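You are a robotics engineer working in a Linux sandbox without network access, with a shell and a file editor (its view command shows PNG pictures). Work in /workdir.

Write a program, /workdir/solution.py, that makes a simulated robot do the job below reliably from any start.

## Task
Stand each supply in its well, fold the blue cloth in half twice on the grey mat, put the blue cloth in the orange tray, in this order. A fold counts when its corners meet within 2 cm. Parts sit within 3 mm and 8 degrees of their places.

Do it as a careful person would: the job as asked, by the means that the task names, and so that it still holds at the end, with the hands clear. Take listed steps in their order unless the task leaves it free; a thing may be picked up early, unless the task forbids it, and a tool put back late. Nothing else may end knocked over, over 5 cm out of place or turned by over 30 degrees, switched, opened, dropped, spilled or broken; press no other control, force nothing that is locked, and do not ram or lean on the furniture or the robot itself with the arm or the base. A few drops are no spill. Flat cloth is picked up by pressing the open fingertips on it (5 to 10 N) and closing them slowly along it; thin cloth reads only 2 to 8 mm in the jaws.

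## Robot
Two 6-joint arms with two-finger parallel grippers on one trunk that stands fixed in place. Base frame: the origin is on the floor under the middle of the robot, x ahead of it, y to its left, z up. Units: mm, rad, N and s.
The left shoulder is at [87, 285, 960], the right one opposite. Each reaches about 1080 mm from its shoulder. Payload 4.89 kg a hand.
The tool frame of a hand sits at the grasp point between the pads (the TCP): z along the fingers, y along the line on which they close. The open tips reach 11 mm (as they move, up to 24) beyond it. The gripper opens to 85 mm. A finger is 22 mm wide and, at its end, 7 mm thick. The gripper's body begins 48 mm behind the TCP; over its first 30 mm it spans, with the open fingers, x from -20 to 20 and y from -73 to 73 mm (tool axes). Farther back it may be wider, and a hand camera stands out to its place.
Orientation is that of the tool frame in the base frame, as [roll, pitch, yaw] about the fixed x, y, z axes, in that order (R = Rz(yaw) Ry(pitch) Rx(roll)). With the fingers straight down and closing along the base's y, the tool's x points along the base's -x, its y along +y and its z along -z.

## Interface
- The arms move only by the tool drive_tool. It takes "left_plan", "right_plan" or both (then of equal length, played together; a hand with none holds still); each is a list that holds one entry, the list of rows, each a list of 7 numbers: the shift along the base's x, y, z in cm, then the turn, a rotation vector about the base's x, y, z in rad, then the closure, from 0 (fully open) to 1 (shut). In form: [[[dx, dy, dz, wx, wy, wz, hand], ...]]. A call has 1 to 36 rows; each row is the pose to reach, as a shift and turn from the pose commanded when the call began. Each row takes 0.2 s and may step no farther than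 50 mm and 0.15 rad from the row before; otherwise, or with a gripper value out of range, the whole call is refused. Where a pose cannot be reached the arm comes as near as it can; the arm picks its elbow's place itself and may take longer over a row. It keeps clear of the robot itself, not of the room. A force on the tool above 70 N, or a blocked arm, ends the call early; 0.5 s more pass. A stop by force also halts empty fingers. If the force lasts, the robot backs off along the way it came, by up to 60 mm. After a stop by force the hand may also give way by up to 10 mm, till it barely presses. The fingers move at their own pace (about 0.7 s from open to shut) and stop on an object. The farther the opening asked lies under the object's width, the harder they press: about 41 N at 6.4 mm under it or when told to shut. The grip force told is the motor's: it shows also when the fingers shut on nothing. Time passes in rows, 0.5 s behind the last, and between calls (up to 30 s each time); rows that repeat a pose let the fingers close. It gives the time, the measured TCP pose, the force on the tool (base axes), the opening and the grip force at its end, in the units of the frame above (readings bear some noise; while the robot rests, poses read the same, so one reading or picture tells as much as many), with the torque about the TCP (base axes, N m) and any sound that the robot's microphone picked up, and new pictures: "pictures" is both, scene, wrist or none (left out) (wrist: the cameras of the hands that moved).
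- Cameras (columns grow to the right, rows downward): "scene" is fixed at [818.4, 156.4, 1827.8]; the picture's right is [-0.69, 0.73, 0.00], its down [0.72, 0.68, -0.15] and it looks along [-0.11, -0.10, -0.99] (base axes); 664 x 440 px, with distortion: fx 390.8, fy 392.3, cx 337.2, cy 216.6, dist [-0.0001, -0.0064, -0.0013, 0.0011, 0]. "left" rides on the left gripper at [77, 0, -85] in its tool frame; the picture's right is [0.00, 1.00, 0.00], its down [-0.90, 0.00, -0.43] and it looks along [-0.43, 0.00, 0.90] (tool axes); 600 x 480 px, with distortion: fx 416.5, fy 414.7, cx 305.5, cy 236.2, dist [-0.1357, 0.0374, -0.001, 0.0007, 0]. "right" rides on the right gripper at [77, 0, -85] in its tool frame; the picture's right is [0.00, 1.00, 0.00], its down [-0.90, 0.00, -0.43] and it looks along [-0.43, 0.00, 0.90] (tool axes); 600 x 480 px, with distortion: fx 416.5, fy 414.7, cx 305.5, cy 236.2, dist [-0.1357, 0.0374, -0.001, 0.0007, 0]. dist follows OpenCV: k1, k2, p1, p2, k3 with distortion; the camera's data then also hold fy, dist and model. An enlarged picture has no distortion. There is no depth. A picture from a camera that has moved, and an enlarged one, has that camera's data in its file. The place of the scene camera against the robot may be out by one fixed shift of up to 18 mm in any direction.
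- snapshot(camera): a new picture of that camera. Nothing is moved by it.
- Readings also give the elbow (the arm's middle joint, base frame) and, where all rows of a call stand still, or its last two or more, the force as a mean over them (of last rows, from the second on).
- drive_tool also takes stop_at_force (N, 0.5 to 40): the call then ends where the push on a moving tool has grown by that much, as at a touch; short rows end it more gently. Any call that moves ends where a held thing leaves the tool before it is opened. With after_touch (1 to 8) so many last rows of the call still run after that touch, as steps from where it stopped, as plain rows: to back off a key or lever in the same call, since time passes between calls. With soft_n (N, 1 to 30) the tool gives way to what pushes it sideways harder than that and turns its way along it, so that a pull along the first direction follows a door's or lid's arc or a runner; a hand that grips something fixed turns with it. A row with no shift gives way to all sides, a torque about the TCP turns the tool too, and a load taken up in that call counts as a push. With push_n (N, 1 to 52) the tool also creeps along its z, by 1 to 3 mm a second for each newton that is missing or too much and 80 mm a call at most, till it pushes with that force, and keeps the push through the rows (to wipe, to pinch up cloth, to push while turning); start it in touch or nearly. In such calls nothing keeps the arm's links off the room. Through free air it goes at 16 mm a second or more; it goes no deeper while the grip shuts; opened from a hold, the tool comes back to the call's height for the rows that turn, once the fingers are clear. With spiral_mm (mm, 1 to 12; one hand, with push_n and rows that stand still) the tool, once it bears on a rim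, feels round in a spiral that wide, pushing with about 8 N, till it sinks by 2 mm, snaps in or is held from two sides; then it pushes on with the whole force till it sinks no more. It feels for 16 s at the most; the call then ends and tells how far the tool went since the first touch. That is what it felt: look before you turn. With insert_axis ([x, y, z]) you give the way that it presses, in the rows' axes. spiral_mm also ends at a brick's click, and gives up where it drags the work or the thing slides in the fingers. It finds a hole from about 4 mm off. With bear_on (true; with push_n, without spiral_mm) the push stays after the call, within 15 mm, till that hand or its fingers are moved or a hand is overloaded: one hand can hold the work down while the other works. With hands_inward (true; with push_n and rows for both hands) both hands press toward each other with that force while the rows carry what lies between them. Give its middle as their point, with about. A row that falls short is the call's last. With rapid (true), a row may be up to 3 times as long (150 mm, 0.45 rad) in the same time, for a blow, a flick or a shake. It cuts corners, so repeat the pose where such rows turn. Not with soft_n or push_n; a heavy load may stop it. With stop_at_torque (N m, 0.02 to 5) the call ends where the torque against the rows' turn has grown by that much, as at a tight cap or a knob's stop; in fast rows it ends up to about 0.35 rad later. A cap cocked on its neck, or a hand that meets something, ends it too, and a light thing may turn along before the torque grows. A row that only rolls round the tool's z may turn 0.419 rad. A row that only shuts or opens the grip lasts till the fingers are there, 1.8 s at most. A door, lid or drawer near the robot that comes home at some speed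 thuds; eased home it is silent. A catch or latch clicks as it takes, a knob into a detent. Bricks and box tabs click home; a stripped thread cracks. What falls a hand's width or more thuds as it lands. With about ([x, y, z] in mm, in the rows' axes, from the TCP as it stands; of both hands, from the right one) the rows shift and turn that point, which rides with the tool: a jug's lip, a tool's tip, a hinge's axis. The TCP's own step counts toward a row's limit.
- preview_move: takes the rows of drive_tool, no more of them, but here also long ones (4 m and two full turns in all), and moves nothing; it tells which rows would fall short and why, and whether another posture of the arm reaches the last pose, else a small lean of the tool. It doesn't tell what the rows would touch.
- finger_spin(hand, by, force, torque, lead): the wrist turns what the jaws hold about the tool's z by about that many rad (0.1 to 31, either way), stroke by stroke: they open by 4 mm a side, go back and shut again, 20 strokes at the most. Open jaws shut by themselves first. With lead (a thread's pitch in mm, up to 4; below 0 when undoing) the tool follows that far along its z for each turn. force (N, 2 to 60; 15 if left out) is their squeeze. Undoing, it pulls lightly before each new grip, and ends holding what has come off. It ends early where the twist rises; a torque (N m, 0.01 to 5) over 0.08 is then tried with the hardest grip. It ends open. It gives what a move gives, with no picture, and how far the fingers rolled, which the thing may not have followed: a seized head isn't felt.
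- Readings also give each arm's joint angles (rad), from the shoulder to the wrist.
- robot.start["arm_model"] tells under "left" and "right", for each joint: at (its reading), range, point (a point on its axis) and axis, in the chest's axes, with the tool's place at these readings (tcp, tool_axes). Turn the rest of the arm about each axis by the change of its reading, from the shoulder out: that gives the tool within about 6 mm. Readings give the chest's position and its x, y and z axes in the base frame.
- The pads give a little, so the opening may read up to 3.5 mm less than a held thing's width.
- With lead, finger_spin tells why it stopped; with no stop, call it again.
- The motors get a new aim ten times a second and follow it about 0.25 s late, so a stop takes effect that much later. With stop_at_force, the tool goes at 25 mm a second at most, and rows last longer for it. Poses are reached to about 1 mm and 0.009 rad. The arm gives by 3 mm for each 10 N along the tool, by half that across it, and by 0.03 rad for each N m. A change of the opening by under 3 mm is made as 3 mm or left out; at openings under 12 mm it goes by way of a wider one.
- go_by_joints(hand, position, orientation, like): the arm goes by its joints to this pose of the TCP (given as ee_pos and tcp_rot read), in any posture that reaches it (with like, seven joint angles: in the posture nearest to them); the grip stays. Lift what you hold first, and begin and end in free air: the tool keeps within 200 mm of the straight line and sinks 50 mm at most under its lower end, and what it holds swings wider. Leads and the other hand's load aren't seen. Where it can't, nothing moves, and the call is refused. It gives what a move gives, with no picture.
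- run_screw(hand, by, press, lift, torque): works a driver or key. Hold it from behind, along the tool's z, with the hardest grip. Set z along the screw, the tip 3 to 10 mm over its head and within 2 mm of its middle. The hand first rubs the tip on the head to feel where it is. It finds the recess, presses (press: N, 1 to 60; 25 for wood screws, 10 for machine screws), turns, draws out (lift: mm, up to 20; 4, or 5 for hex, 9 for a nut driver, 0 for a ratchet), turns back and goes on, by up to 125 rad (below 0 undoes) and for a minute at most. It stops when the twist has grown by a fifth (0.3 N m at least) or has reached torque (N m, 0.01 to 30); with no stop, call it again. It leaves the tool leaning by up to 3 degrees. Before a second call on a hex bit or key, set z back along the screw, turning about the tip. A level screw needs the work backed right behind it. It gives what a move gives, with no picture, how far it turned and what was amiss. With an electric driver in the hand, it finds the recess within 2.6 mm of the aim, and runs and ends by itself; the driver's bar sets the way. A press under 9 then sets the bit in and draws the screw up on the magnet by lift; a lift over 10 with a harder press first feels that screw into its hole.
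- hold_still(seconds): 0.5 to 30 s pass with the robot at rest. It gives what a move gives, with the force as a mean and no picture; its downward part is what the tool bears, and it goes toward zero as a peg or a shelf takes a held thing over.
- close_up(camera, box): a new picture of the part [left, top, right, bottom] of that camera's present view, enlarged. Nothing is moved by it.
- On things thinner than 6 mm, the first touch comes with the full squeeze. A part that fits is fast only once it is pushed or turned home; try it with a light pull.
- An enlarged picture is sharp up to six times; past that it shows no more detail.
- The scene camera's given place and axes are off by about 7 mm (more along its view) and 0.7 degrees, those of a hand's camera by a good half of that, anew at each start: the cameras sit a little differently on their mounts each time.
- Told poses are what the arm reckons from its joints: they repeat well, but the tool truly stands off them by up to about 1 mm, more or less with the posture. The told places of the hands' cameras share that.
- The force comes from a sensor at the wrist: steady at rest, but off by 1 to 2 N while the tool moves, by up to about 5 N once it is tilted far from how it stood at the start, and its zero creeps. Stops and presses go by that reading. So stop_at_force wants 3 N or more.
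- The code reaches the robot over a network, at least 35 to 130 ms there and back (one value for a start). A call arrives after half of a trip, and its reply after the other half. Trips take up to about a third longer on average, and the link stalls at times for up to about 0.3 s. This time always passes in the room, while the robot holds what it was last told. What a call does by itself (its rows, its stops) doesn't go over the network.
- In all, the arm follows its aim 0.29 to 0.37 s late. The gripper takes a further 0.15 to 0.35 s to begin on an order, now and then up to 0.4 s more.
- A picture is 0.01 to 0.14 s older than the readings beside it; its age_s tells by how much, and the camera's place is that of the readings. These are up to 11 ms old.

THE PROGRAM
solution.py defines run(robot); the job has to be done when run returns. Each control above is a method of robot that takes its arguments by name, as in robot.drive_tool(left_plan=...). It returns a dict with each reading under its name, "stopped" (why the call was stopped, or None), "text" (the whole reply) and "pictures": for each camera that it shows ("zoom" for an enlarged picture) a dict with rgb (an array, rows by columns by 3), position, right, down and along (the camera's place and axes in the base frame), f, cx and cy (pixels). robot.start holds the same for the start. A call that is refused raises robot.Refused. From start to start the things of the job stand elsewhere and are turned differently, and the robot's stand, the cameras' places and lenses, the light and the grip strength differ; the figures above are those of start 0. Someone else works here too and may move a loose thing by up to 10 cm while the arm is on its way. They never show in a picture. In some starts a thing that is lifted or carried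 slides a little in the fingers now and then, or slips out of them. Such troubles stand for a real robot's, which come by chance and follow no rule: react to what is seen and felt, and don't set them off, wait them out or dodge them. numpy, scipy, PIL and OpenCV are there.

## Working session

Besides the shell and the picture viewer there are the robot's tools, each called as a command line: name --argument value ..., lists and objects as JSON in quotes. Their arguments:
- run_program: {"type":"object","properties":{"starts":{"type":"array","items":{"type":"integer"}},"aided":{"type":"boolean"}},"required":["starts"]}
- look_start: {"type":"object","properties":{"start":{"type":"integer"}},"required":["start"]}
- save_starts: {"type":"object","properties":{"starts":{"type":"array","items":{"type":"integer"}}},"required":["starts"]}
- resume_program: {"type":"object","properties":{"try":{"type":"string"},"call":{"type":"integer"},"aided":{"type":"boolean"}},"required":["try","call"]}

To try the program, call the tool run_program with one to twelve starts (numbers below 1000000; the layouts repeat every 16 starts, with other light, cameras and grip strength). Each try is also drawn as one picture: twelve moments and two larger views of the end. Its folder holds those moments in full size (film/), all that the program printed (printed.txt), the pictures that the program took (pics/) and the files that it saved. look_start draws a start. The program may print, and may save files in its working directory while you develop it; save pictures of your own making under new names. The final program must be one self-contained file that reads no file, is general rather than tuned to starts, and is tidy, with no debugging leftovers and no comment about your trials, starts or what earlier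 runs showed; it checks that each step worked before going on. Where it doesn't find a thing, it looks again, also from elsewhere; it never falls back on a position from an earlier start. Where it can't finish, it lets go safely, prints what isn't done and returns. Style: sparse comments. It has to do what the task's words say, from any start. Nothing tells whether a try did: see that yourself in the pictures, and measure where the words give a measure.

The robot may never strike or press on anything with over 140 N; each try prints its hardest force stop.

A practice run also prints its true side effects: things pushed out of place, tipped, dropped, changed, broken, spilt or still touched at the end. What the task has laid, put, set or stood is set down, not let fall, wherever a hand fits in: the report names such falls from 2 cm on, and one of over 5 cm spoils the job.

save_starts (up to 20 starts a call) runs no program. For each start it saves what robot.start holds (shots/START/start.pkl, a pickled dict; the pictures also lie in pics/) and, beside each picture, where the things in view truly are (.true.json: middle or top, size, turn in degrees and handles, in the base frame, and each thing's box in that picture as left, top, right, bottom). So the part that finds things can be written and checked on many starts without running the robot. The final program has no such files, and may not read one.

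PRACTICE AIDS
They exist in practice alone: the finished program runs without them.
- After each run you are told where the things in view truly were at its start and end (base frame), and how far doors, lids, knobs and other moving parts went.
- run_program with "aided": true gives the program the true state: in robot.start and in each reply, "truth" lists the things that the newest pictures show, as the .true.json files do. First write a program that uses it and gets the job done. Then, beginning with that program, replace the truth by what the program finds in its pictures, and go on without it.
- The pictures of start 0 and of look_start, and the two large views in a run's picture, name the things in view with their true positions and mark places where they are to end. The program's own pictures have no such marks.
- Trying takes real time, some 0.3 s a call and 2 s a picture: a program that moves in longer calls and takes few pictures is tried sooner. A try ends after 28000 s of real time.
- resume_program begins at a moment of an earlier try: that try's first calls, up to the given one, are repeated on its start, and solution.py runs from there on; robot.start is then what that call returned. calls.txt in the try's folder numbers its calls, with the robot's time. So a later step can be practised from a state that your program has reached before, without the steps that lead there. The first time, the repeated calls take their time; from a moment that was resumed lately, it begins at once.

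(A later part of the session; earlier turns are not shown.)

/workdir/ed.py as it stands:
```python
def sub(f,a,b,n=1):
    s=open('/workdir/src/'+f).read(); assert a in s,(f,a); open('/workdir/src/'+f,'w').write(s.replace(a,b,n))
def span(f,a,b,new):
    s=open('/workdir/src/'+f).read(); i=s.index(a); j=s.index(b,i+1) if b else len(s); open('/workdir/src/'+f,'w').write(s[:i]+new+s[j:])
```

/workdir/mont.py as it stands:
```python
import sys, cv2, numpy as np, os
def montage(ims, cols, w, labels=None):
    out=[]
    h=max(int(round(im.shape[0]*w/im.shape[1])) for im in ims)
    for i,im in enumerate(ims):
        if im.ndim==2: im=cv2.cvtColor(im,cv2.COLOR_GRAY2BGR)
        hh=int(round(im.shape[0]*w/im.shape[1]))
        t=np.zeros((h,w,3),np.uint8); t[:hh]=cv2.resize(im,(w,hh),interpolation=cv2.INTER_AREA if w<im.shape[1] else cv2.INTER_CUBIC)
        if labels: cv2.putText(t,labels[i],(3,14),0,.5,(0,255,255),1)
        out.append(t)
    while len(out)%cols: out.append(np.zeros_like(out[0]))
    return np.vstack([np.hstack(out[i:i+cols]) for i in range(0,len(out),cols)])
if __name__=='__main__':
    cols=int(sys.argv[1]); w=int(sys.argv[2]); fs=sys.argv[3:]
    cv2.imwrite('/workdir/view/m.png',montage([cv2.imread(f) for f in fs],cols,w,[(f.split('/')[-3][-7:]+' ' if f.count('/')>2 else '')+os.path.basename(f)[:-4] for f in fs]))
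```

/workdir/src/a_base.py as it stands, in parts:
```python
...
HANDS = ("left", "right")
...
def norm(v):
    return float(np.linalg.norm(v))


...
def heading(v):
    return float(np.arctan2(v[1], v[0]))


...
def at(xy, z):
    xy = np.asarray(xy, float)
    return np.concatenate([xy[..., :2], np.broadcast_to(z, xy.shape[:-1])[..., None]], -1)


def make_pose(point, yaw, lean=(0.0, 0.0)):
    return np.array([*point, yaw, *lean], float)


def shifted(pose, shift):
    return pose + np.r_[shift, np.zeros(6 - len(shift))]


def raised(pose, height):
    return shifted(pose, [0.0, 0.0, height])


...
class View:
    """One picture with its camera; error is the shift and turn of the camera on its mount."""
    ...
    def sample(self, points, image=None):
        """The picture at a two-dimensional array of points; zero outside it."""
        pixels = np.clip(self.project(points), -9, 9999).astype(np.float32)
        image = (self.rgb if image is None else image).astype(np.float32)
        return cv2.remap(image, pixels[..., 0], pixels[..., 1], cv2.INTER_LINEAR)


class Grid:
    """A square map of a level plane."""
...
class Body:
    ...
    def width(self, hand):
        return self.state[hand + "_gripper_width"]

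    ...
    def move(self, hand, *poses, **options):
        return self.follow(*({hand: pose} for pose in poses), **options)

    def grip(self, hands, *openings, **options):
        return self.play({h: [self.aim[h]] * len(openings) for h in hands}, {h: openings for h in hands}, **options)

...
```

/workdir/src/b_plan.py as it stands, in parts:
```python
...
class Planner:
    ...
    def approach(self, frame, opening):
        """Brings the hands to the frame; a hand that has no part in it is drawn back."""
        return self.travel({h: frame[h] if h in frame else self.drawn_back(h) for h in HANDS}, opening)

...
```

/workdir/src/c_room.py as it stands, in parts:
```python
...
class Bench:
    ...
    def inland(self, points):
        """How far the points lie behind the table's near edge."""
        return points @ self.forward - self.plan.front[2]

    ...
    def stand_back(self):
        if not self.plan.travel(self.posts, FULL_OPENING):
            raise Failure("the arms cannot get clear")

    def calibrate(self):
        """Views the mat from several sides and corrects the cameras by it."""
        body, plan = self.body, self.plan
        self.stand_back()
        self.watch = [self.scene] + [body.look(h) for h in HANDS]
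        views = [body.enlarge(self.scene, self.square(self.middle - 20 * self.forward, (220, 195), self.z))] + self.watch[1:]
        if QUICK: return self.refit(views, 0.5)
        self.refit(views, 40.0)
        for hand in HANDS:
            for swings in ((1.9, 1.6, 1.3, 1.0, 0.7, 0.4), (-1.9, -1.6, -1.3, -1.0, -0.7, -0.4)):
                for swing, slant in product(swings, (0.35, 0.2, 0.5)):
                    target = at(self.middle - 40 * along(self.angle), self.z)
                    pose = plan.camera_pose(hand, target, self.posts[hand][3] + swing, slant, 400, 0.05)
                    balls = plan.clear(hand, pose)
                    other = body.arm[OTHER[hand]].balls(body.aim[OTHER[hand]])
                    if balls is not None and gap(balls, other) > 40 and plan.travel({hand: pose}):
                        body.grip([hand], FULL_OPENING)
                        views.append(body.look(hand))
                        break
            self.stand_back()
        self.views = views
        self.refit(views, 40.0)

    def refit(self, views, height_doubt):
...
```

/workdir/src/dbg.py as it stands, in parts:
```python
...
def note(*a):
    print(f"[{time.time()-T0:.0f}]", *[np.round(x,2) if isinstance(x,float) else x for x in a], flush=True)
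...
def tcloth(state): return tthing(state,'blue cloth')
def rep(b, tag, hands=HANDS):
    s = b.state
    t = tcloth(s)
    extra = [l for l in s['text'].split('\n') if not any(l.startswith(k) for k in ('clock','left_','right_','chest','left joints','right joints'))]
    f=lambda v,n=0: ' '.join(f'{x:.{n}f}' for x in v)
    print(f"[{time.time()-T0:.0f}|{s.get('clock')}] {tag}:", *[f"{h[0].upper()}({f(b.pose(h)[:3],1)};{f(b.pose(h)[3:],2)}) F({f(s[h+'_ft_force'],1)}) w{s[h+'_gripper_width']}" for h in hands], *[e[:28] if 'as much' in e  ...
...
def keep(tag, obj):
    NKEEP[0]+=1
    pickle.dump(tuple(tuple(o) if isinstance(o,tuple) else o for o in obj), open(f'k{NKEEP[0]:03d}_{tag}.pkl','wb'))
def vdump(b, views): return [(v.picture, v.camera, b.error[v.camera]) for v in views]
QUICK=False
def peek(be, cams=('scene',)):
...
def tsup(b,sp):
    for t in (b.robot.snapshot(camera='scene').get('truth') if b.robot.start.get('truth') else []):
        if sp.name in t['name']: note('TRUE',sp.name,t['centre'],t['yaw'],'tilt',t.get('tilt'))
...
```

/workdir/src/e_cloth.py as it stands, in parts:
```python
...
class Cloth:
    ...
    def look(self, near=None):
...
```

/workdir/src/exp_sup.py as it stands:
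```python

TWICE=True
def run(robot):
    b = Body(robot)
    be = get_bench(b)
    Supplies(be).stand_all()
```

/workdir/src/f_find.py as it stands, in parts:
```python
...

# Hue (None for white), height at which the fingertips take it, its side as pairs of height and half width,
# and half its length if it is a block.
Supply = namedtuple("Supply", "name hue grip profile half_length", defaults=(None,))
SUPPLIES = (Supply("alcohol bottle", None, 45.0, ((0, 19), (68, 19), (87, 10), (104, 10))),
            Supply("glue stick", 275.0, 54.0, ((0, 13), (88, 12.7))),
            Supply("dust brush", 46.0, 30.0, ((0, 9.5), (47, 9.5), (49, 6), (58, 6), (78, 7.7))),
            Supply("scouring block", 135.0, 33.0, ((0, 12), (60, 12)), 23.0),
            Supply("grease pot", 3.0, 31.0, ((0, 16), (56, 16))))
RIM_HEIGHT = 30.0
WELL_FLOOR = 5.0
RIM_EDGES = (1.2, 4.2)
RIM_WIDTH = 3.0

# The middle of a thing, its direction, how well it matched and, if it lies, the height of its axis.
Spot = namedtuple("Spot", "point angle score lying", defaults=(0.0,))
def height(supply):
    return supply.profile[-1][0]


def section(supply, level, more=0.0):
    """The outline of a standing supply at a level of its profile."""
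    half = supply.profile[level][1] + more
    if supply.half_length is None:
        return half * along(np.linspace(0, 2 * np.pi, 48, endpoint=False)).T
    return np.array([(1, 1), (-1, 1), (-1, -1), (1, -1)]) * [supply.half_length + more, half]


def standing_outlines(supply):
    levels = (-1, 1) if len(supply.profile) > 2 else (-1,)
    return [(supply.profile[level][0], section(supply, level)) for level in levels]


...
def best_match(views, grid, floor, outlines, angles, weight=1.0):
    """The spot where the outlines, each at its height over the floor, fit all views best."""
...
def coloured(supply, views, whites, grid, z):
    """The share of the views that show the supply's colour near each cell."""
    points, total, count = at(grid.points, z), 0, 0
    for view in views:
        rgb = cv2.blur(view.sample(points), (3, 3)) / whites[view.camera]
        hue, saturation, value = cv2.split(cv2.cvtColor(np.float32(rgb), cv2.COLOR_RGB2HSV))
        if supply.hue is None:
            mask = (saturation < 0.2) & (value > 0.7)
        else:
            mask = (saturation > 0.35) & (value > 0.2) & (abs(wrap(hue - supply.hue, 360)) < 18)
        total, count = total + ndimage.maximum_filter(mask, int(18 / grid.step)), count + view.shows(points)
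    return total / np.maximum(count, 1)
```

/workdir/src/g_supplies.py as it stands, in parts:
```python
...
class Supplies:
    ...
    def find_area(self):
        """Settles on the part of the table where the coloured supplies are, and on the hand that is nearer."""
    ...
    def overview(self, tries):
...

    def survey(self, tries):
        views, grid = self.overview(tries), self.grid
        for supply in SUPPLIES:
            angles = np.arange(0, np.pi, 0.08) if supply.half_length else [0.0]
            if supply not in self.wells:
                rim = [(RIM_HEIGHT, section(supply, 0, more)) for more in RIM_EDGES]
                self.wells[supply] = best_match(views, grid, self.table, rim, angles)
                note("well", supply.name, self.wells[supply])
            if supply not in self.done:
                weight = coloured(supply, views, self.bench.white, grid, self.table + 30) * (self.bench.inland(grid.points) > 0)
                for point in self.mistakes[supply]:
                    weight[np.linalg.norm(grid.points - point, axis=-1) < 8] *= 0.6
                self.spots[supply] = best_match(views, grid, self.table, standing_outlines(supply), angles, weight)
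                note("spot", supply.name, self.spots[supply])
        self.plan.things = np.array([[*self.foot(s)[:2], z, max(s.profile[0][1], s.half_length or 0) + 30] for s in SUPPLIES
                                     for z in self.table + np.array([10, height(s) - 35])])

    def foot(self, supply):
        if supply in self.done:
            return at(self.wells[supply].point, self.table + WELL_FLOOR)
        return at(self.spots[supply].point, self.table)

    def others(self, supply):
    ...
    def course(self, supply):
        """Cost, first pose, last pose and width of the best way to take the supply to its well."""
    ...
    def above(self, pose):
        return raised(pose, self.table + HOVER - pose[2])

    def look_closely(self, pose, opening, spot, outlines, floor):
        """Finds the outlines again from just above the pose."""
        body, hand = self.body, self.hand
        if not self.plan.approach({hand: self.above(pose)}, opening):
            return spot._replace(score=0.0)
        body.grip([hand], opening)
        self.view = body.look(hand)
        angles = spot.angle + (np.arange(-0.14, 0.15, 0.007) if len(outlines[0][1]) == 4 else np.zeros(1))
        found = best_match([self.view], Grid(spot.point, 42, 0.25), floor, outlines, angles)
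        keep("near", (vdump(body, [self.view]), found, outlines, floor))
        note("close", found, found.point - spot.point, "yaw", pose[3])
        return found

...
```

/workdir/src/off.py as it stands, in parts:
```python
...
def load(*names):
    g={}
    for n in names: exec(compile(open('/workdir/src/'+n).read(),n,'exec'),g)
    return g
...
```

```bash
cd /workdir && sed -n 251,520p src/e_cloth.py; cat src/exp.py; cat src/off.py
```

```text
    def carry_paths(self, tip, inward, tray, tray_angle):
        """Paths that lift the folded cloth by its overhanging tip and lay it along a diagonal of the tray."""
        start, way = self.before_edge(tip, inward), heading(inward)
        hang = SIDE / np.sqrt(2) - norm(start - tip)
        paths = []
        for first, last, quarter in product(FLAT_PITCHES, (0.9, 1.2), range(4)):
            turn = wrap(tray_angle + (quarter + 0.5) * np.pi / 2 - way)
            end = tray - along(way + turn) * (hang - SIDE / np.sqrt(8))
            top = end + along(way + turn) * (hang + 5)
            if abs(turn) < 1.7:
                rows = [(start, 0, 0, first), (start + 5 * inward, 40, 0, first), (start + 70 * inward, hang + 45, 0, last),
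                        (top, hang + 45, turn, last), (top, hang - 5, turn, last),
                        ((top + end) / 2, 0.6 * hang, turn, last), (end, 16, turn, last)]
                paths.append((first + last / 2 + abs(turn) / 5,
                              [(at(point, self.z + height), way + more, pitch) for point, height, more, pitch in rows]))
        return paths

    def ways(self, hand, paths):
        """Yields cost and poses of the paths that the hand can follow, with its way in and out, cheapest first."""
        options = product(paths, np.arange(-5, 6) * 0.22, (1, -1))
        for (cost, rows), splay, flip in sorted(options, key=lambda option: option[0][0] + option[1] ** 2):
            poses = np.array([flat_pose(*row, splay, flip) for row in rows])
            poses[0] = self.body.arm[hand].unwound(poses[0])
            poses[:, 3] = np.unwrap(poses[:, 3])
            away, closing = unit((poses[-1] - poses[-2])[:2]), tool_frame(poses[-1])[1][:, 1]
            opened = shifted(poses[-1], 9 * at(closing[:2] * np.sign(closing[:2] @ away), abs(closing[2])))
            poses = [shifted(poses[0], -40 * along(rows[0][1])), *poses,
                     opened, shifted(opened, at(16 * away, 6)), shifted(opened, at(16 * away, 60))]
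            if all(self.plan.clear(hand, pose) is not None for pose in poses[:1] + poses[:0:-1]):
                yield cost + splay ** 2, poses

    def course(self, *path_lists):
        """Cost and frames of the best way to follow one path from each list."""
        drawn = {h: self.plan.drawn_back(h) for h in HANDS}
        found = []
        for hands in combinations(HANDS, len(path_lists)):
            lists = [[(cost, poses, [self.body.arm[h].balls(pose) for pose in poses[1:-3:2]])
                      for cost, poses in islice(self.ways(h, paths), 5 ** len(hands))] for h, paths in zip(hands, path_lists)]
            for costs, poses, balls in (zip(*ways) for ways in product(*lists)):
                room = min(map(gap, *balls)) if len(hands) == 2 else np.inf
                if room > 8:
                    found.append((sum(costs) + max(40 - room, 0) / 25, [dict(zip(hands, row)) for row in zip(*poses)]))
        for cost, frames in sorted(found, key=lambda way: way[0])[:40]:
            if all(self.plan.passable({**drawn, **a}, {**drawn, **b}, 6.0) for a, b in zip(frames[:1] + frames, frames)):
                return cost, frames
        return np.inf, None

    def run(self, frames):
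        """Tells whether the cloth was held all the way."""
        body, hands = self.body, list(frames[0])
        if not self.plan.approach(frames[0], FLAT_OPENING):
            return False
        if not body.follow(frames[1], speed=60):
            rep(body, "at edge", hands)
            body.grip(hands, 60, 45, 30, 18, 8, 0, 0)
        rep(body, "flat pinch", hands)
        if not all(0.5 < body.width(h) < 15 for h in hands) and not BLIND:
            body.grip(hands, 20, 40, FLAT_OPENING)
            body.follow(frames[0], speed=60)
            return False
        stopped = body.follow(*frames[2:-3], speed=70, dwell=1)
        rep(body, "laid", hands)
        if stopped:
            body.follow(frames[-4], speed=70, dwell=1)
        body.grip(hands, 14, 14)
        rep(body, "let go", hands)
        body.follow(frames[-3], speed=15, opening=32)
        body.follow(*frames[-2:], speed=70)
        return not stopped


class Cloth:
    """Spreads the cloth, folds it twice and puts it in the tray."""

    def __init__(self, bench):
        self.bench, self.body, self.plan = bench, bench.body, bench.plan
        self.above, self.edge = FromAbove(bench), FromTheEdge(bench)
        self.z = self.above.z
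        self.open_side = np.zeros(2)

    def look(self, near=None):
        bench = self.bench
        bench.stand_back()
        near = bench.middle - 25 * bench.forward if near is None else near
        views = [self.body.enlarge(view, bench.square(near, 210, self.z)) for view in bench.watch]
        sight = Sight(views, bench.white, near, self.z)
        if not sight.views:
            raise Failure("the cloth was not found")
        seen(self, views, sight, near)
        return sight

    def moves(self, sight, shape):
        """Ways to open the cloth further, as promise, holds and job."""
        corners = [corner for corner in sight.corners(shape)[:5] if corner.quality > 0.12]
        note("corners", *[(c.point.round(), round(heading(c.inward), 2), round(c.quality, 2)) for c in corners])
        far = shape.outline[np.linalg.norm(shape.outline - shape.centre, axis=1).argmax()]
        found = [(0.05, [corner_hold(far, shape.centre - far, 34)], DRAW_OUT)]
        found += [(0.1 * c.quality, [corner_hold(c.point, c.inward, 34)], DRAW_OUT) for c in corners]
        for a, b in permutations(corners, 2):
            start, end = (np.linalg.norm(shape.outline - c.point[:2], axis=1).argmin() for c in (a, b))
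            way, chord = (end - start) % len(shape.outline), (b.point - a.point)[:2]
            if 100 < norm(chord) < SIDE + 14 and way < 380:
                job, turns, promise = SPREAD, (np.pi / 4, 3 * np.pi / 4), 1 / (1 + ((way - 240) / 80) ** 2)
            elif norm(chord) > SIDE + 25:
                job, turns, promise = TRIANGLE, (0.0, np.pi), 0.15 * (area(shape.outline) < 0.45 * SIDE ** 2)
            else:
                continue
            holds = [corner_hold(c.point, c.inward, CORNER_INSET, turn) for c, turn in zip((a, b), turns)]
            found.append((promise * a.quality * b.quality, holds, job))
        return found

    def bring_in_reach(self, middle, holds, job):
        """Slides the cloth to where the hands can take the holds."""
        for inland, aside, turn in product((150, 110), (0, 60, -60), (0, 0.6, -0.6)):
            goal = self.bench.place(inland, aside)
            moved = [Hold(goal + turned(h.point - middle, turn), h.axis + turn, h.way + turn) for h in holds]
            if min(self.bench.inland(h.point) for h in moved) > 35 and self.above.course(moved, job):
                return self.above.slide([Hold(middle, heading(holds[0].point - holds[-1].point))], (goal, turn))
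        return False

    def open_further(self, sight, shape, tries):
        moves = [(promise * np.exp(min(0.1 * tries, 0.7) * self.plan.random.normal()), holds, job)
                 for promise, holds, job in self.moves(sight, shape)]
        for promise, holds, job in sorted(moves, key=lambda move: -move[0]):
            course = self.above.course(holds, job)
            if course:
                note("MOVE", promise, job[:2], [h.point.round() for h in holds])
                return self.above.lay_out(course, job)
            if self.bring_in_reach(shape.outline.mean(0), holds, job):
                return
        raise Failure("the cloth lies out of reach")

    def square_up(self, corners, slack):
        """Draws out the side or diagonal that falls short the most; False if none does."""
        sides = np.linalg.norm(corners - np.roll(corners, -1, 0), axis=1)
        diagonals = np.linalg.norm(corners[:2] - corners[2:], axis=1)
        needs = [(SIDE + 1 - side, i, (i + 1) % 4) for i, side in enumerate(sides)]
        needs += [(max(diagonals.mean(), (SIDE + 1) * np.sqrt(2)) - length, i, i + 2) for i, length in enumerate(diagonals)]
        inner = corners + 0.2 * (corners.mean(0) - corners)
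        note("QUAD", sides.round(), diagonals.round())
        return any(need > 4 + slack and self.above.tug(inner[[i, j]], need + 3) for need, i, j in sorted(needs, reverse=True))

    def comb(self, middle, spot):
        """Lets a tucked spot hang over the table's edge, where it falls open, and draws the cloth back."""
        turn = wrap(heading(self.bench.forward) - heading(middle - spot))
        home, out = self.bench.place(185, 0), self.bench.place(50, 0)
        note("COMB")
        return self.above.slide([Hold(middle, heading(middle - spot) + np.pi / 2)], (home, turn), (out, turn), (home, turn))

    def spread(self):
        tugs = combs = 0
        for tries in range(MAXT):
            sight = self.look()
            shape = sight.shape()
            if area(shape.outline) > 0.76 * SIDE ** 2:
                corners = quadrangle(shape)
                blunt = cdist(corners, shape.outline).min(1)
                note("blunt", blunt.round(), area(shape.outline) / SIDE ** 2)
                if blunt.max() > 14 and combs < 2 and self.comb(corners.mean(0), corners[blunt.argmax()]):
                    combs += 1
                    continue
                if tugs < 5 and self.square_up(corners, tugs / 2):
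                    tugs += 1
                    continue
                if area(shape.outline) > 0.97 * SIDE ** 2 and blunt.max() < 14:
                    return corners
            self.open_further(sight, shape, tries)
            tugs = combs = 0
        raise Failure("the cloth could not be spread")

    def fold_course(self, corners, open_side):
        """The corners run anticlockwise from the near left one. If need be, a strip is led by its open side alone."""
        inset = FOLD_INSET * unit(corners[1] - corners[0])
        both = [corners[[0, 3]] + inset, corners[[1, 2]] - inset]
        alone = [corners[[1, 2]] - 2 * inset] if inset @ open_side > 0 else [corners[[0, 3]] + 2 * inset]
        for sides, pull in product([both] + [alone] * int(open_side.any()), (0, 35, 66)):
            cost, frames = self.edge.course(*(self.edge.fold_paths(near, far, pull) for near, far in sides))
            if frames:
                return cost + pull / 50 + 3 * (sides is alone), frames
        return np.inf, None

    def at_edge(self, corners, aside):
        """The turn and the new corners that let the first side overhang the table's edge."""
        points = corners - corners.mean(0)
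        turn = wrap(self.bench.angle - np.pi / 2 - heading(points[1] - points[0]))
        points = np.array([turned(point, turn) for point in points])
        return turn, points + self.bench.place(-points[0] @ self.bench.forward - SIDE_OVERHANG, aside)

    def shove(self, corners, goal, turn):
        """Slides the flat cloth's middle to the goal; an open sheet with both hands if they can."""
        middle, sides = corners.mean(0), [corners[1] - corners[0], corners[2] - corners[1]]
        options = [[Hold(middle + sign * 0.35 * side, heading(side) + np.pi / 2) for sign in (1, -1)]
                   for side in sides if area(corners) > 0.75 * SIDE ** 2]
        return any(self.above.slide(holds, (goal, turn)) for holds in options + [[Hold(middle, heading(sides[1]))]])

    def fold(self, corners):
        """Slides one end over the table's edge and lays it on the other end."""
        bench = self.bench
        found, costs = [], {}
        for first, aside in product(range(4), (0, -55, 55, -110, 110)):
            points = np.roll(corners, first, 0)
            turn, goal = self.at_edge(points, aside)
            if norm(points[2] - points[1]) > 0.9 * SIDE and abs(aside) + norm(points[1] - points[0]) / 2 < MAT_HALF[1] + 5:
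                if aside not in costs:
                    costs[aside] = self.fold_course(goal, turned(self.open_side, turn))[0]
                found.append((costs[aside] + abs(turn) / 3 + norm((goal - points).mean(0)) / 400, points, aside))
        cost, corners, aside = min(found, key=lambda way: way[0])
        note("costs", costs)
        for tries in range(4):
            turn, goal = self.at_edge(corners, aside)
            if tries and abs(bench.inland(corners[:2]) + SIDE_OVERHANG).max() < 2.5 + tries:
                break
            if not self.shove(corners, goal.mean(0), turn):
                return False
            self.open_side = turned(self.open_side, turn)
            rel(self, "edge", bench.forward)
            corners = quadrangle(self.look().shape())
            corners = corners[cdist(goal, corners).argmin(1)]
            note("seen overhang", -bench.inland(corners[:2]))
            for near, far in ((0, 3), (1, 2)):
                corners[near] = corners[far] + unit(corners[near] - corners[far]) * norm(goal[near] - goal[far])
            note("overhang", -bench.inland(corners[:2]), corners.round().ravel())
        cost, frames = self.fold_course(corners, self.open_side)
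        note("foldplan", cost)
        self.open_side = unit(self.open_side + bench.forward)
        return frames is not None and self.edge.run(frames)

    def flatten(self, corners, z):
        middle = corners.mean(0)
        for corner in corners:
            if (corner - middle) @ self.open_side > 45:
                self.above.pat(corner, middle - corner, z)

    def stow(self, corners):
        bench, middle = self.bench, corners.mean(0)
        self.plan.park()
        tray = find_tray(self.body.look("scene"), bench)
        inward = middle - corners[(corners @ self.open_side).argmax()]
        found = []
        for swing, aside in product((0, -0.25, 0.25), (0, -45, 45, -90, 90)):
            way = turned(bench.forward, swing)
            tip = bench.place(0, aside) - TIP_OVERHANG * way
            goal, turn = tip + norm(inward) * way, wrap(heading(way) - heading(inward))
            cost = self.edge.course(self.edge.carry_paths(tip, way, *tray))[0]
            found.append((cost + abs(turn) / 6 + abs(swing) / 2 + norm(goal - middle) / 400, goal, turn, tip, way))
        for cost, goal, turn, tip, way in sorted(found, key=lambda way: way[0]):
            if cost < np.inf and self.above.slide([Hold(middle, heading(inward) + np.pi / 2)], (goal, turn)):
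                break
        else:
            return False
        rel(self, "edge", bench.forward)
        self.look()
        cost, frames = self.edge.course(self.edge.carry_paths(tip, way, *tray))
        note("carryplan", cost, tip)
        self.open_side = unit(next(iter(frames[-1].values()))[:2] - tray[0])
        self.edge.run(frames)
        return tray[0]

QUICK=True
MAXT=10
BLIND=True
def run(robot):
    b = Body(robot)
    be = get_bench(b)
    be.plan.things=np.array([[*be.middle+turned([30,y],be.angle),790,45] for y in (230,280,330,380,430)])
    c = Cloth(be); k=layout()
    q=c.spread()
    if not c.fold(q): return
    sh=c.look().shape(); rel(c,'F1',be.forward)
    if sh.sides[1]>150: return
    c.flatten(quadrangle(sh),c.z); rel(c,'P1',be.forward)
    if not c.fold(quadrangle(sh)): return
    sh=c.look().shape(); rel(c,'F2',be.forward)
    c.flatten(quadrangle(sh),c.z+3); rel(c,'P2',be.forward)
    tray=c.stow(quadrangle(sh)); be.plan.park(); rel(c,'TRAY',c.open_side)
    sh=inspect(c,tray,'tray')
    c.flatten(quadrangle(sh),c.z+5); rel(c,'P3',c.open_side); be.plan.park()
import sys, json, pickle, glob, os
sys.path.insert(0,'/workdir')
from mont import montage
import numpy as np, cv2
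def load(*names):
    g={}
    for n in names: exec(compile(open('/workdir/src/'+n).read(),n,'exec'),g)
    return g
def pic(path):
    path=path.replace('.png','')
    d=json.load(open(path+'.json')); d['rgb']=cv2.imread(path+'.png')[:,:,::-1].copy(); return d
def shot(i): return pickle.load(open(f'/workdir/shots/{i}/start.pkl','rb'))
def truth(i):
    out={}
    for c in ('scene','left','right'):
        for t in json.load(open(f'/workdir/shots/{i}/pics/000_{c}.true.json'))['things']: out[t['name']]=t
    return out
def show(ims,cols,w,labels=None): cv2.imwrite('/workdir/view/m.png',montage([np.ascontiguousarray(i[:,:,::-1]) if i.ndim==3 else i for i in ims],cols,w,labels))
if os.path.exists('/workdir/view/m.png'): os.remove('/workdir/view/m.png')
```

```bash
cd /workdir && cat > /tmp/n.py <<'E'
import sys; sys.path.insert(0,'/workdir/src')
from off import *
g=load('a_base.py','b_plan.py','c_room.py','d_see.py','e_cloth.py','f_find.py','g_supplies.py','dbg.py'); globals().update(g)
for run in sys.argv[1:]:
  for d in sorted(glob.glob(f'/workdir/runs/{run}_start*')):
    T=None
    for f in sorted(glob.glob(d+'/k*.pkl')):
        o=pickle.load(open(f,'rb'))
        if f.endswith('sup.pkl'): T=o[4]; continue
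        vs,found,outl,floor=o
        if len(outl)!=1: continue
        sp=[s for s in SUPPLIES if height(s)==outl[0][0]][0]
        t=[t for t in T if sp.name in t['name']][0]
        c=np.array(t['centre'][:2])
        if norm(c-found[0])>30 : continue
        v=View(*vs[0]); res=[]
        for levels in ((-1,),(-1,0),(-1,1,0)):
            ol=[(sp.profile[l][0],section(sp,l)) for l in levels]
            r=best_match([v],Grid(c,42,0.25),floor,ol,[found[1]])
            res.append(f'{np.round(r.point-c,1)} {r.score:.2f}')
        print(f[-25:],sp.name[:8],round(floor-740,1),*res,sep=' | ')
E
python3 /tmp/n.py 038
```

```text
038_start32/k005_near.pkl | grease p | -3.2 | [0.2 1.2] 0.69 | [0.5 1. ] 0.46 | [0.5 1. ] 0.53
038_start32/k009_near.pkl | glue sti | -3.2 | [0.5 1.2] 0.71 | [1.2 1.5] 0.46 | [0.8 1.5] 0.53
038_start32/k013_near.pkl | alcohol  | -3.2 | [ 0.5 -0.5] 0.74 | [ 0.2 -0.8] 0.49 | [ 0.2 -0.8] 0.35
038_start32/k017_near.pkl | scouring | -3.2 | [0.  0.5] 0.62 | [0.8 0.5] 0.39 | [0.5 0.5] 0.46
038_start32/k021_near.pkl | dust bru | -3.2 | [-0.5  0.2] 0.55 | [-0.5  0.2] 0.42 | [0.2 0. ] 0.43
038_start33/k005_near.pkl | glue sti | -1.1 | [-0.8 -1. ] 0.66 | [ 0.  -1.2] 0.38 | [-0.8 -1. ] 0.47
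038_start33/k009_near.pkl | grease p | -1.1 | [-1.8 -1. ] 0.67 | [-1.8 -1. ] 0.37 | [-1.8 -1. ] 0.47
038_start33/k013_near.pkl | alcohol  | -1.1 | [-1.2 -0.8] 0.53 | [-1.2 -0.8] 0.29 | [-1.2 -0.8] 0.23
038_start33/k017_near.pkl | scouring | -1.1 | [-1.2  2. ] 0.41 | [-1.2  2. ] 0.31 | [-1.2  2. ] 0.34
038_start33/k021_near.pkl | dust bru | -1.1 | [-1.5 -0.5] 0.47 | [-1.2 -0.5] 0.34 | [-0.2 -1. ] 0.35
038_start33/k025_near.pkl | dust bru | -1.1 | [-0.2 17.2] 0.35 | [-1.5 -4.5] 0.27 | [-1.2 -4.5] 0.28
038_start33/k028_near.pkl | dust bru | -1.1 | [-1.  -4.2] 0.35 | [-1.  -4.5] 0.28 | [-1.  -4.5] 0.27
038_start36/k005_near.pkl | dust bru | -1.4 | [-13.    0.8] 0.46 | [0.  1.5] 0.29 | [-0.2  1.2] 0.34
038_start36/k010_near.pkl | alcohol  | -1.4 | [-1.   0.2] 0.65 | [-1.   0.2] 0.36 | [-1.   0.2] 0.28
038_start36/k014_near.pkl | grease p | -1.4 | [-0.8  0.2] 0.62 | [0.2 0.8] 0.37 | [-0.5  0.5] 0.45
038_start36/k018_near.pkl | glue sti | -1.4 | [-0.5  1.2] 0.65 | [-0.5  1.2] 0.35 | [-0.5  1.2] 0.45
038_start36/k022_near.pkl | scouring | -1.4 | [-0.5  0.2] 0.43 | [-0.5  0.2] 0.25 | [-0.5  0.2] 0.31
038_start36/k026_near.pkl | dust bru | -1.4 | [-12.   -2.8] 0.40 | [-0.2  1. ] 0.34 | [-0.2  1. ] 0.37
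038_start37/k005_near.pkl | glue sti | -0.2 | [-0.5 -1. ] 0.70 | [-0.2 -1. ] 0.38 | [-0.5 -1. ] 0.48
038_start37/k009_near.pkl | grease p | -0.2 | [-0.2 -1.2] 0.67 | [ 0.8 -1. ] 0.39 | [-0.2 -1.2] 0.48
038_start37/k013_near.pkl | scouring | -0.2 | [-0.2 -2.2] 0.53 | [-0.2 -2.2] 0.32 | [-0.2 -2.2] 0.39
038_start37/k017_near.pkl | alcohol  | -0.2 | [0.2 0.8] 0.55 | [0.2 0.8] 0.32 | [0.2 0.8] 0.23
038_start37/k021_near.pkl | dust bru | -0.2 | [-0.5 -1.8] 0.41 | [ 0.  -1.5] 0.34 | [ 0.2 -1.8] 0.37
038_start37/k024_near.pkl | dust bru | -0.2 | [-12.2  -1.8] 0.46 | [ 0.  -1.2] 0.31 | [ 0.5 -1.2] 0.35
038_start37/k028_near.pkl | dust bru | -0.2 | [-12.   -2.2] 0.44 | [ 1.  -1.5] 0.30 | [ 0.8 -1.8] 0.35
```

```bash
cd /workdir && cat > /tmp/n2.py <<'E'
import sys; sys.path.insert(0,'/workdir/src')
from off import *
g=load('a_base.py','b_plan.py','c_room.py','d_see.py','e_cloth.py','f_find.py','g_supplies.py','dbg.py'); globals().update(g)
for run in sys.argv[1:]:
  for d in sorted(glob.glob(f'/workdir/runs/{run}_start*')):
    fs=sorted(glob.glob(d+'/k*sup.pkl'))
    for f in (fs[0],fs[-1]):
        vs,white,centre,table,T=pickle.load(open(f,'rb'))
        views=[View(*v) for v in vs]; grid=Grid(centre,290,1.0,0)
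        for sp,opts in ((SUPPLIES[0],((-1,),(-1,1),(-1,0))),(SUPPLIES[1],((-1,),)),(SUPPLIES[2],((-1,1),(-1,1,0))),(SUPPLIES[4],((-1,),))):
            t=[t for t in T if sp.name in t['name']][0]; c=np.array(t['centre'][:2]); res=[]
            w=coloured(sp,views,white,grid,table+30)
            for levels in opts:
                ol=[(sp.profile[l][0],section(sp,l)) for l in levels]
                r=best_match(views,grid,table+4,ol,[0],w)
                r2=best_match(views,grid,table+4,ol,[0],w*(np.linalg.norm(grid.points-r.point,axis=-1)>7))
                res.append(f'{np.round(r.point-c,0)} {r.score:.2f} 2nd {r2.score:.2f} at {norm(r2.point-c):.0f}')
            print(f[-20:-8],sp.name[:8],round(t['centre'][2]-height(sp)/2-740),*res,sep=' | ')
E
python3 /tmp/n2.py 038
```

```text
start32/k001 | alcohol  | 0 | [ 1. -0.] 0.54 2nd 0.39 at 160 | [ 1. -0.] 0.36 2nd 0.21 at 160 | [ 1. -0.] 0.38 2nd 0.25 at 142
start32/k001 | glue sti | 0 | [-0.  2.] 0.33 2nd 0.09 at 22
start32/k001 | dust bru | 0 | [-1. -0.] 0.48 2nd 0.20 at 8 | [-1. -0.] 0.41 2nd 0.16 at 9
start32/k001 | grease p | 0 | [-1.  2.] 0.65 2nd 0.25 at 6
start32/k019 | alcohol  | 8 | [-6. 48.] 0.44 2nd 0.39 at 2 | [2. 1.] 0.25 2nd 0.20 at 48 | [-6. 48.] 0.24 2nd 0.23 at 119
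start32/k019 | glue sti | 8 | [2. 1.] 0.72 2nd 0.40 at 6
start32/k019 | dust bru | 0 | [-2. -0.] 0.46 2nd 0.22 at 13 | [-2.  1.] 0.39 2nd 0.20 at 5
start32/k019 | grease p | 8 | [ 2. -0.] 0.73 2nd 0.40 at 8
start33/k001 | alcohol  | 0 | [-1.  1.] 0.57 2nd 0.38 at 123 | [-1. -0.] 0.35 2nd 0.20 at 41 | [-1. -0.] 0.36 2nd 0.24 at 20
start33/k001 | glue sti | 0 | [-3.  2.] 0.70 2nd 0.30 at 5
start33/k001 | dust bru | 0 | [-3.  2.] 0.44 2nd 0.27 at 10 | [-3.  2.] 0.38 2nd 0.24 at 9
start33/k001 | grease p | 0 | [-2. -0.] 0.71 2nd 0.26 at 5
start33/k026 | alcohol  | 8 | [ 0. -1.] 0.66 2nd 0.35 at 44 | [ 0. -1.] 0.38 2nd 0.19 at 297 | [ 0. -1.] 0.33 2nd 0.19 at 37
start33/k026 | glue sti | 8 | [ 0. -0.] 0.71 2nd 0.40 at 7
start33/k026 | dust bru | 8 | [ 1. -1.] 0.45 2nd 0.34 at 6 | [ 1. -1.] 0.29 2nd 0.24 at 6
start33/k026 | grease p | 8 | [ 0. -1.] 0.75 2nd 0.44 at 7
start36/k001 | alcohol  | 0 | [-4.  2.] 0.73 2nd 0.41 at 97 | [-3.  2.] 0.49 2nd 0.30 at 4 | [-4.  1.] 0.41 2nd 0.23 at 118
start36/k001 | glue sti | 0 | [-6.  1.] 0.71 2nd 0.25 at 4
start36/k001 | dust bru | 0 | [-4.  1.] 0.41 2nd 0.23 at 4 | [-3.  1.] 0.38 2nd 0.21 at 4
start36/k001 | grease p | 0 | [-2.  1.] 0.65 2nd 0.25 at 30
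start36/k024 | alcohol  | 8 | [ 2. -1.] 0.71 2nd 0.36 at 65 | [ 2. -1.] 0.44 2nd 0.25 at 343 | [ 2. -1.] 0.38 2nd 0.23 at 308
start36/k024 | glue sti | 0 | [-6.  1.] 0.71 2nd 0.23 at 3
start36/k024 | dust bru | 0 | [-3.  2.] 0.37 2nd 0.22 at 14 | [-2.  1.] 0.36 2nd 0.21 at 21
start36/k024 | grease p | 8 | [ 2. -1.] 0.77 2nd 0.41 at 5
start37/k001 | alcohol  | 1 | [1. 3.] 0.66 2nd 0.27 at 175 | [1. 3.] 0.41 2nd 0.30 at 5 | [1. 3.] 0.41 2nd 0.22 at 228
start37/k001 | glue sti | 0 | [-1.  0.] 0.68 2nd 0.22 at 8
start37/k001 | dust bru | 0 | [-3. -2.] 0.39 2nd 0.17 at 15 | [-2. -2.] 0.34 2nd 0.15 at 10
start37/k001 | grease p | 0 | [-1. -3.] 0.76 2nd 0.57 at 10
start37/k026 | alcohol  | 8 | [ 1. -1.] 0.64 2nd 0.47 at 45 | [ 1. -1.] 0.39 2nd 0.22 at 9 | [ 1. -1.] 0.28 2nd 0.20 at 45
start37/k026 | glue sti | 8 | [-0.  1.] 0.35 2nd 0.20 at 8
start37/k026 | dust bru | 0 | [-4. -3.] 0.41 2nd 0.21 at 12 | [-3. -2.] 0.36 2nd 0.25 at 11
start37/k026 | grease p | 8 | [2. 0.] 0.75 2nd 0.46 at 6
```

```bash
cd /workdir && python3 - <<'E'
from ed import *
f='src/f_find.py'
span(f,'# Hue (None for white)','# The middle of a thing','''# Hue (None for white), height at which the fingertips take it, its side as pairs of height and half width,
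# the levels of that profile that show as edges, and half its length if it is a block.
Supply = namedtuple("Supply", "name hue grip profile edges half_length", defaults=((-1,), None))
SUPPLIES = (Supply("alcohol bottle", None, 45.0, ((0, 19), (68, 19), (87, 10), (104, 10)), (-1, -1, 1)),
            Supply("glue stick", 275.0, 54.0, ((0, 13), (88, 12.7))),
            Supply("dust brush", 46.0, 30.0, ((0, 9.5), (47, 9.5), (49, 6), (58, 6), (78, 7.7)), (-1, 1, 0)),
            Supply("scouring block", 135.0, 33.0, ((0, 12), (60, 12)), half_length=23.0),
            Supply("grease pot", 3.0, 31.0, ((0, 16), (56, 16))))
RIM_HEIGHT = 30.0
WELL_FLOOR = 8.0
RIM_EDGES = (1.2, 4.2)

''')
sub(f,'''    levels = (-1, 1) if len(supply.profile) > 2 else (-1,)
    return [(supply.profile[level][0], section(supply, level)) for level in levels]
''','''    return [(supply.profile[level][0], section(supply, level)) for level in supply.edges]


def rim_outlines(supply):
    return [(RIM_HEIGHT, section(supply, 0, more)) for more in RIM_EDGES]
''')
sub(f,'int(18 / grid.step)','int(8 / grid.step)')
f='src/g_supplies.py'
span(f,'    def survey(','    def foot(','''    def survey(self, tries):
        """Finds the wells, and each supply in its well or outside."""
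        views, grid = self.overview(tries), self.grid
        turns = {supply: np.arange(0, np.pi, 0.08) if supply.half_length else [0.0] for supply in SUPPLIES}
        self.wells = self.wells or {s: best_match(views, grid, self.table, rim_outlines(s), turns[s]) for s in SUPPLIES}
        apart = {s: np.linalg.norm(grid.points - well.point, axis=-1) for s, well in self.wells.items()}
        free = (np.min(list(apart.values()), 0) > 35) & (self.bench.inland(grid.points) > 0)
        self.done = set()
        for supply in SUPPLIES:
            outlines = standing_outlines(supply)
            weight = coloured(supply, views, self.bench.white, grid, self.table + 0.6 * height(supply))
            for point in self.mistakes[supply]:
                weight[np.linalg.norm(grid.points - point, axis=-1) < 8] *= 0.6
            inside = best_match(views, grid, self.table + WELL_FLOOR, outlines, [self.wells[supply].angle], weight * (apart[supply] < 5))
            self.spots[supply] = best_match(views, grid, self.table, outlines, turns[supply], weight * free)
            if inside.score > max(self.spots[supply].score, 0.15):
                self.done.add(supply)
            note("spot", supply.name, "in", inside.score, "out", self.spots[supply].score, self.spots[supply].point, "well", self.wells[supply].point, self.wells[supply].score)
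        self.plan.things = np.array([[*self.foot(s)[:2], z, max(s.profile[0][1], s.half_length or 0) + 30] for s in SUPPLIES
                                     for z in self.table + np.array([10, height(s) - 35])])

''')
span(f,'    def look_closely(',None,'''    def look_closely(self, pose, opening, spot, outlines):
        """Finds the outlines again from just above the pose; None if they are not near the spot."""
        body, hand = self.body, self.hand
        if not self.plan.approach({hand: self.above(pose)}, opening):
            return None
        body.grip([hand], opening)
        view = body.look(hand)
        angles = spot.angle + (np.arange(-0.14, 0.15, 0.007) if len(outlines[0][1]) == 4 else np.zeros(1))
        found = best_match([view], Grid(spot.point, 42, 0.25), self.table, outlines, angles)
        keep("near", (vdump(body, [view]), found, outlines, self.table))
        note("close", found.point, found.angle, found.score, found.point - spot.point, "yaw", pose[3])
        return found if found.score > 0.25 and norm(found.point - spot.point) < 7 else None

    def lower(self, pose):
        """Lowers the hand toward the pose till it touches."""
        self.body.move(self.hand, raised(pose, -3), speed=25, stop_at_force=5)
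        rep(self.body, "lower", [self.hand])

    def holding(self, width):
        return width - 6 < self.body.width(self.hand) < width + 3

    def let_go(self, width):
        body, hand = self.body, self.hand
        body.grip([hand], width + 5, width + 14)
        body.move(hand, self.above(body.aim[hand]), speed=120)

    def insert(self, seat, width):
        """Lowers the held supply into its well, feeling for it if need be; tells whether the hand may open."""
        body, hand = self.body, self.hand
        self.lower(seat)
        for search in ({}, {"spiral_mm": 6}, None):
            if body.pose(hand)[2] < seat[2] + 10 or not self.holding(width):
                return True
            if search is not None:
                body.grip([hand], *[0] * 8, push_n=8, insert_axis=[0, 0, -1], **search)
                rep(body, "push " + str(search), [hand])
        return False

    def transfer(self, supply, start, end, width):
        """Takes the supply to its well, or back if it does not go in."""
        body, hand, opening = self.body, self.hand, width + 14
        well = self.look_closely(end, opening, self.wells[supply], rim_outlines(supply)) or self.wells[supply]
        spot = self.look_closely(start, opening, self.spots[supply], standing_outlines(supply))
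        if spot is None:
            note("MISTAKE")
            return self.mistakes[supply].append(self.spots[supply].point)
        start, end = (shifted(pose, [*(new.point - old.point), 0, new.angle - old.angle]) for pose, new, old
                      in ((start, spot, self.spots[supply]), (end, well, self.wells[supply])))
        route = self.route(supply, start, end)[1]
        if route is None:
            return
        body.move(hand, raised(start, height(supply) - supply.grip + 12), speed=100)
        if not body.move(hand, start, speed=25, stop_at_force=4):
            body.grip([hand], width + 6, width, width - 8, 0)
        rep(body, "gripped", [hand]); tsup(body, supply)
        if self.holding(width):
            stopped = body.move(hand, *route, speed=90, dwell=1)
            rep(body, "carried", [hand]); tsup(body, supply)
            if self.holding(width) and (stopped or not self.insert(raised(end, WELL_FLOOR), width)):
                note("BACK")
                body.move(hand, *route[0 if stopped else -1::-1], speed=90)
                self.lower(start)
        self.let_go(width)
        tsup(body, supply)

    def stand_all(self):
        self.find_area()
        for tries in range(len(SUPPLIES) + MAXS):
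            self.survey(tries - len(self.done) - (tries > 0))
            courses = {supply: self.course(supply) for supply in SUPPLIES if supply not in self.done}
            if not courses:
                note("ALL DONE")
                return
            supply = min(courses, key=lambda s: courses[s][0] + 2 * len(self.mistakes[s]))
            note("COURSE", supply.name, courses[supply][0], *courses[supply][1:])
            if courses[supply][0] < np.inf:
                self.transfer(supply, *courses[supply][1:])
''')
f='src/c_room.py'
sub(f,'''        self.refit(views, 40.0)
        for hand in HANDS:''','''        self.refit(views, 40.0)
        height_doubt = 0.5 if self.feel_height() else 40.0
        self.stand_back()
        for hand in HANDS:''')
sub(f,'''        self.views = views
        self.refit(views, 40.0)
''','''        self.refit(views, height_doubt)

    def feel_height(self):
        """Touches the mat where it is bare."""
        body, grid = self.body, Grid(self.middle, 170, 5.0, self.angle)
        colours = self.scene.sample(at(grid.points, self.z)) / self.white["scene"]
        room = grid.step * ndimage.distance_transform_edt(np.pad(abs(np.log(colours + 0.01)).max(-1) < 0.35, 1))[1:-1, 1:-1]
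        merit = np.minimum(room, 50) - self.inland(grid.points) / 20
        point = at(grid.points[np.unravel_index(merit.argmax(), merit.shape)], self.z)
        hand = min(HANDS, key=lambda h: norm(point - body.arm[h].base))
        pose = make_pose(point, heading(point - body.arm[hand].base))
        if not self.plan.approach({hand: raised(pose, 130)}, 0):
            return False
        body.move(hand, raised(pose, 16), speed=120, dwell=1)
        touched = body.move(hand, raised(pose, -16), speed=8, stop_at_force=4)
        rep(body, "felt", [hand])
        if touched:
            self.z = body.pose(hand)[2]
        body.move(hand, raised(pose, 130))
        return bool(touched)
''')
f='src/dbg.py'
sub(f,'''    t = tcloth(s)
    extra''','''    t = None if NOCLOTH else tcloth(s)
    extra''')
sub(f,'QUICK=False','QUICK=False;NOCLOTH=False')
sub('src/exp_sup.py','TWICE=True','NOCLOTH=True')
E
./build.sh a_base.py b_plan.py c_room.py d_see.py e_cloth.py f_find.py g_supplies.py dbg.py exp_sup.py logwrap.py
```

```text
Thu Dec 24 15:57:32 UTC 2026Traceback (most recent call last):
  File "<stdin>", line 3, in <module>
  File "/workdir/ed.py", line 4, in span
    s=open('/workdir/src/'+f).read(); i=s.index(a); j=s.index(b,i+1) if b else len(s); open('/workdir/src/'+f,'w').write(s[:i]+new+s[j:])
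      ~~~~^^^^^^^^^^^^^^^^^^^
FileNotFoundError: [Errno 2] No such file or directory: '/workdir/src/src/f_find.py'
```

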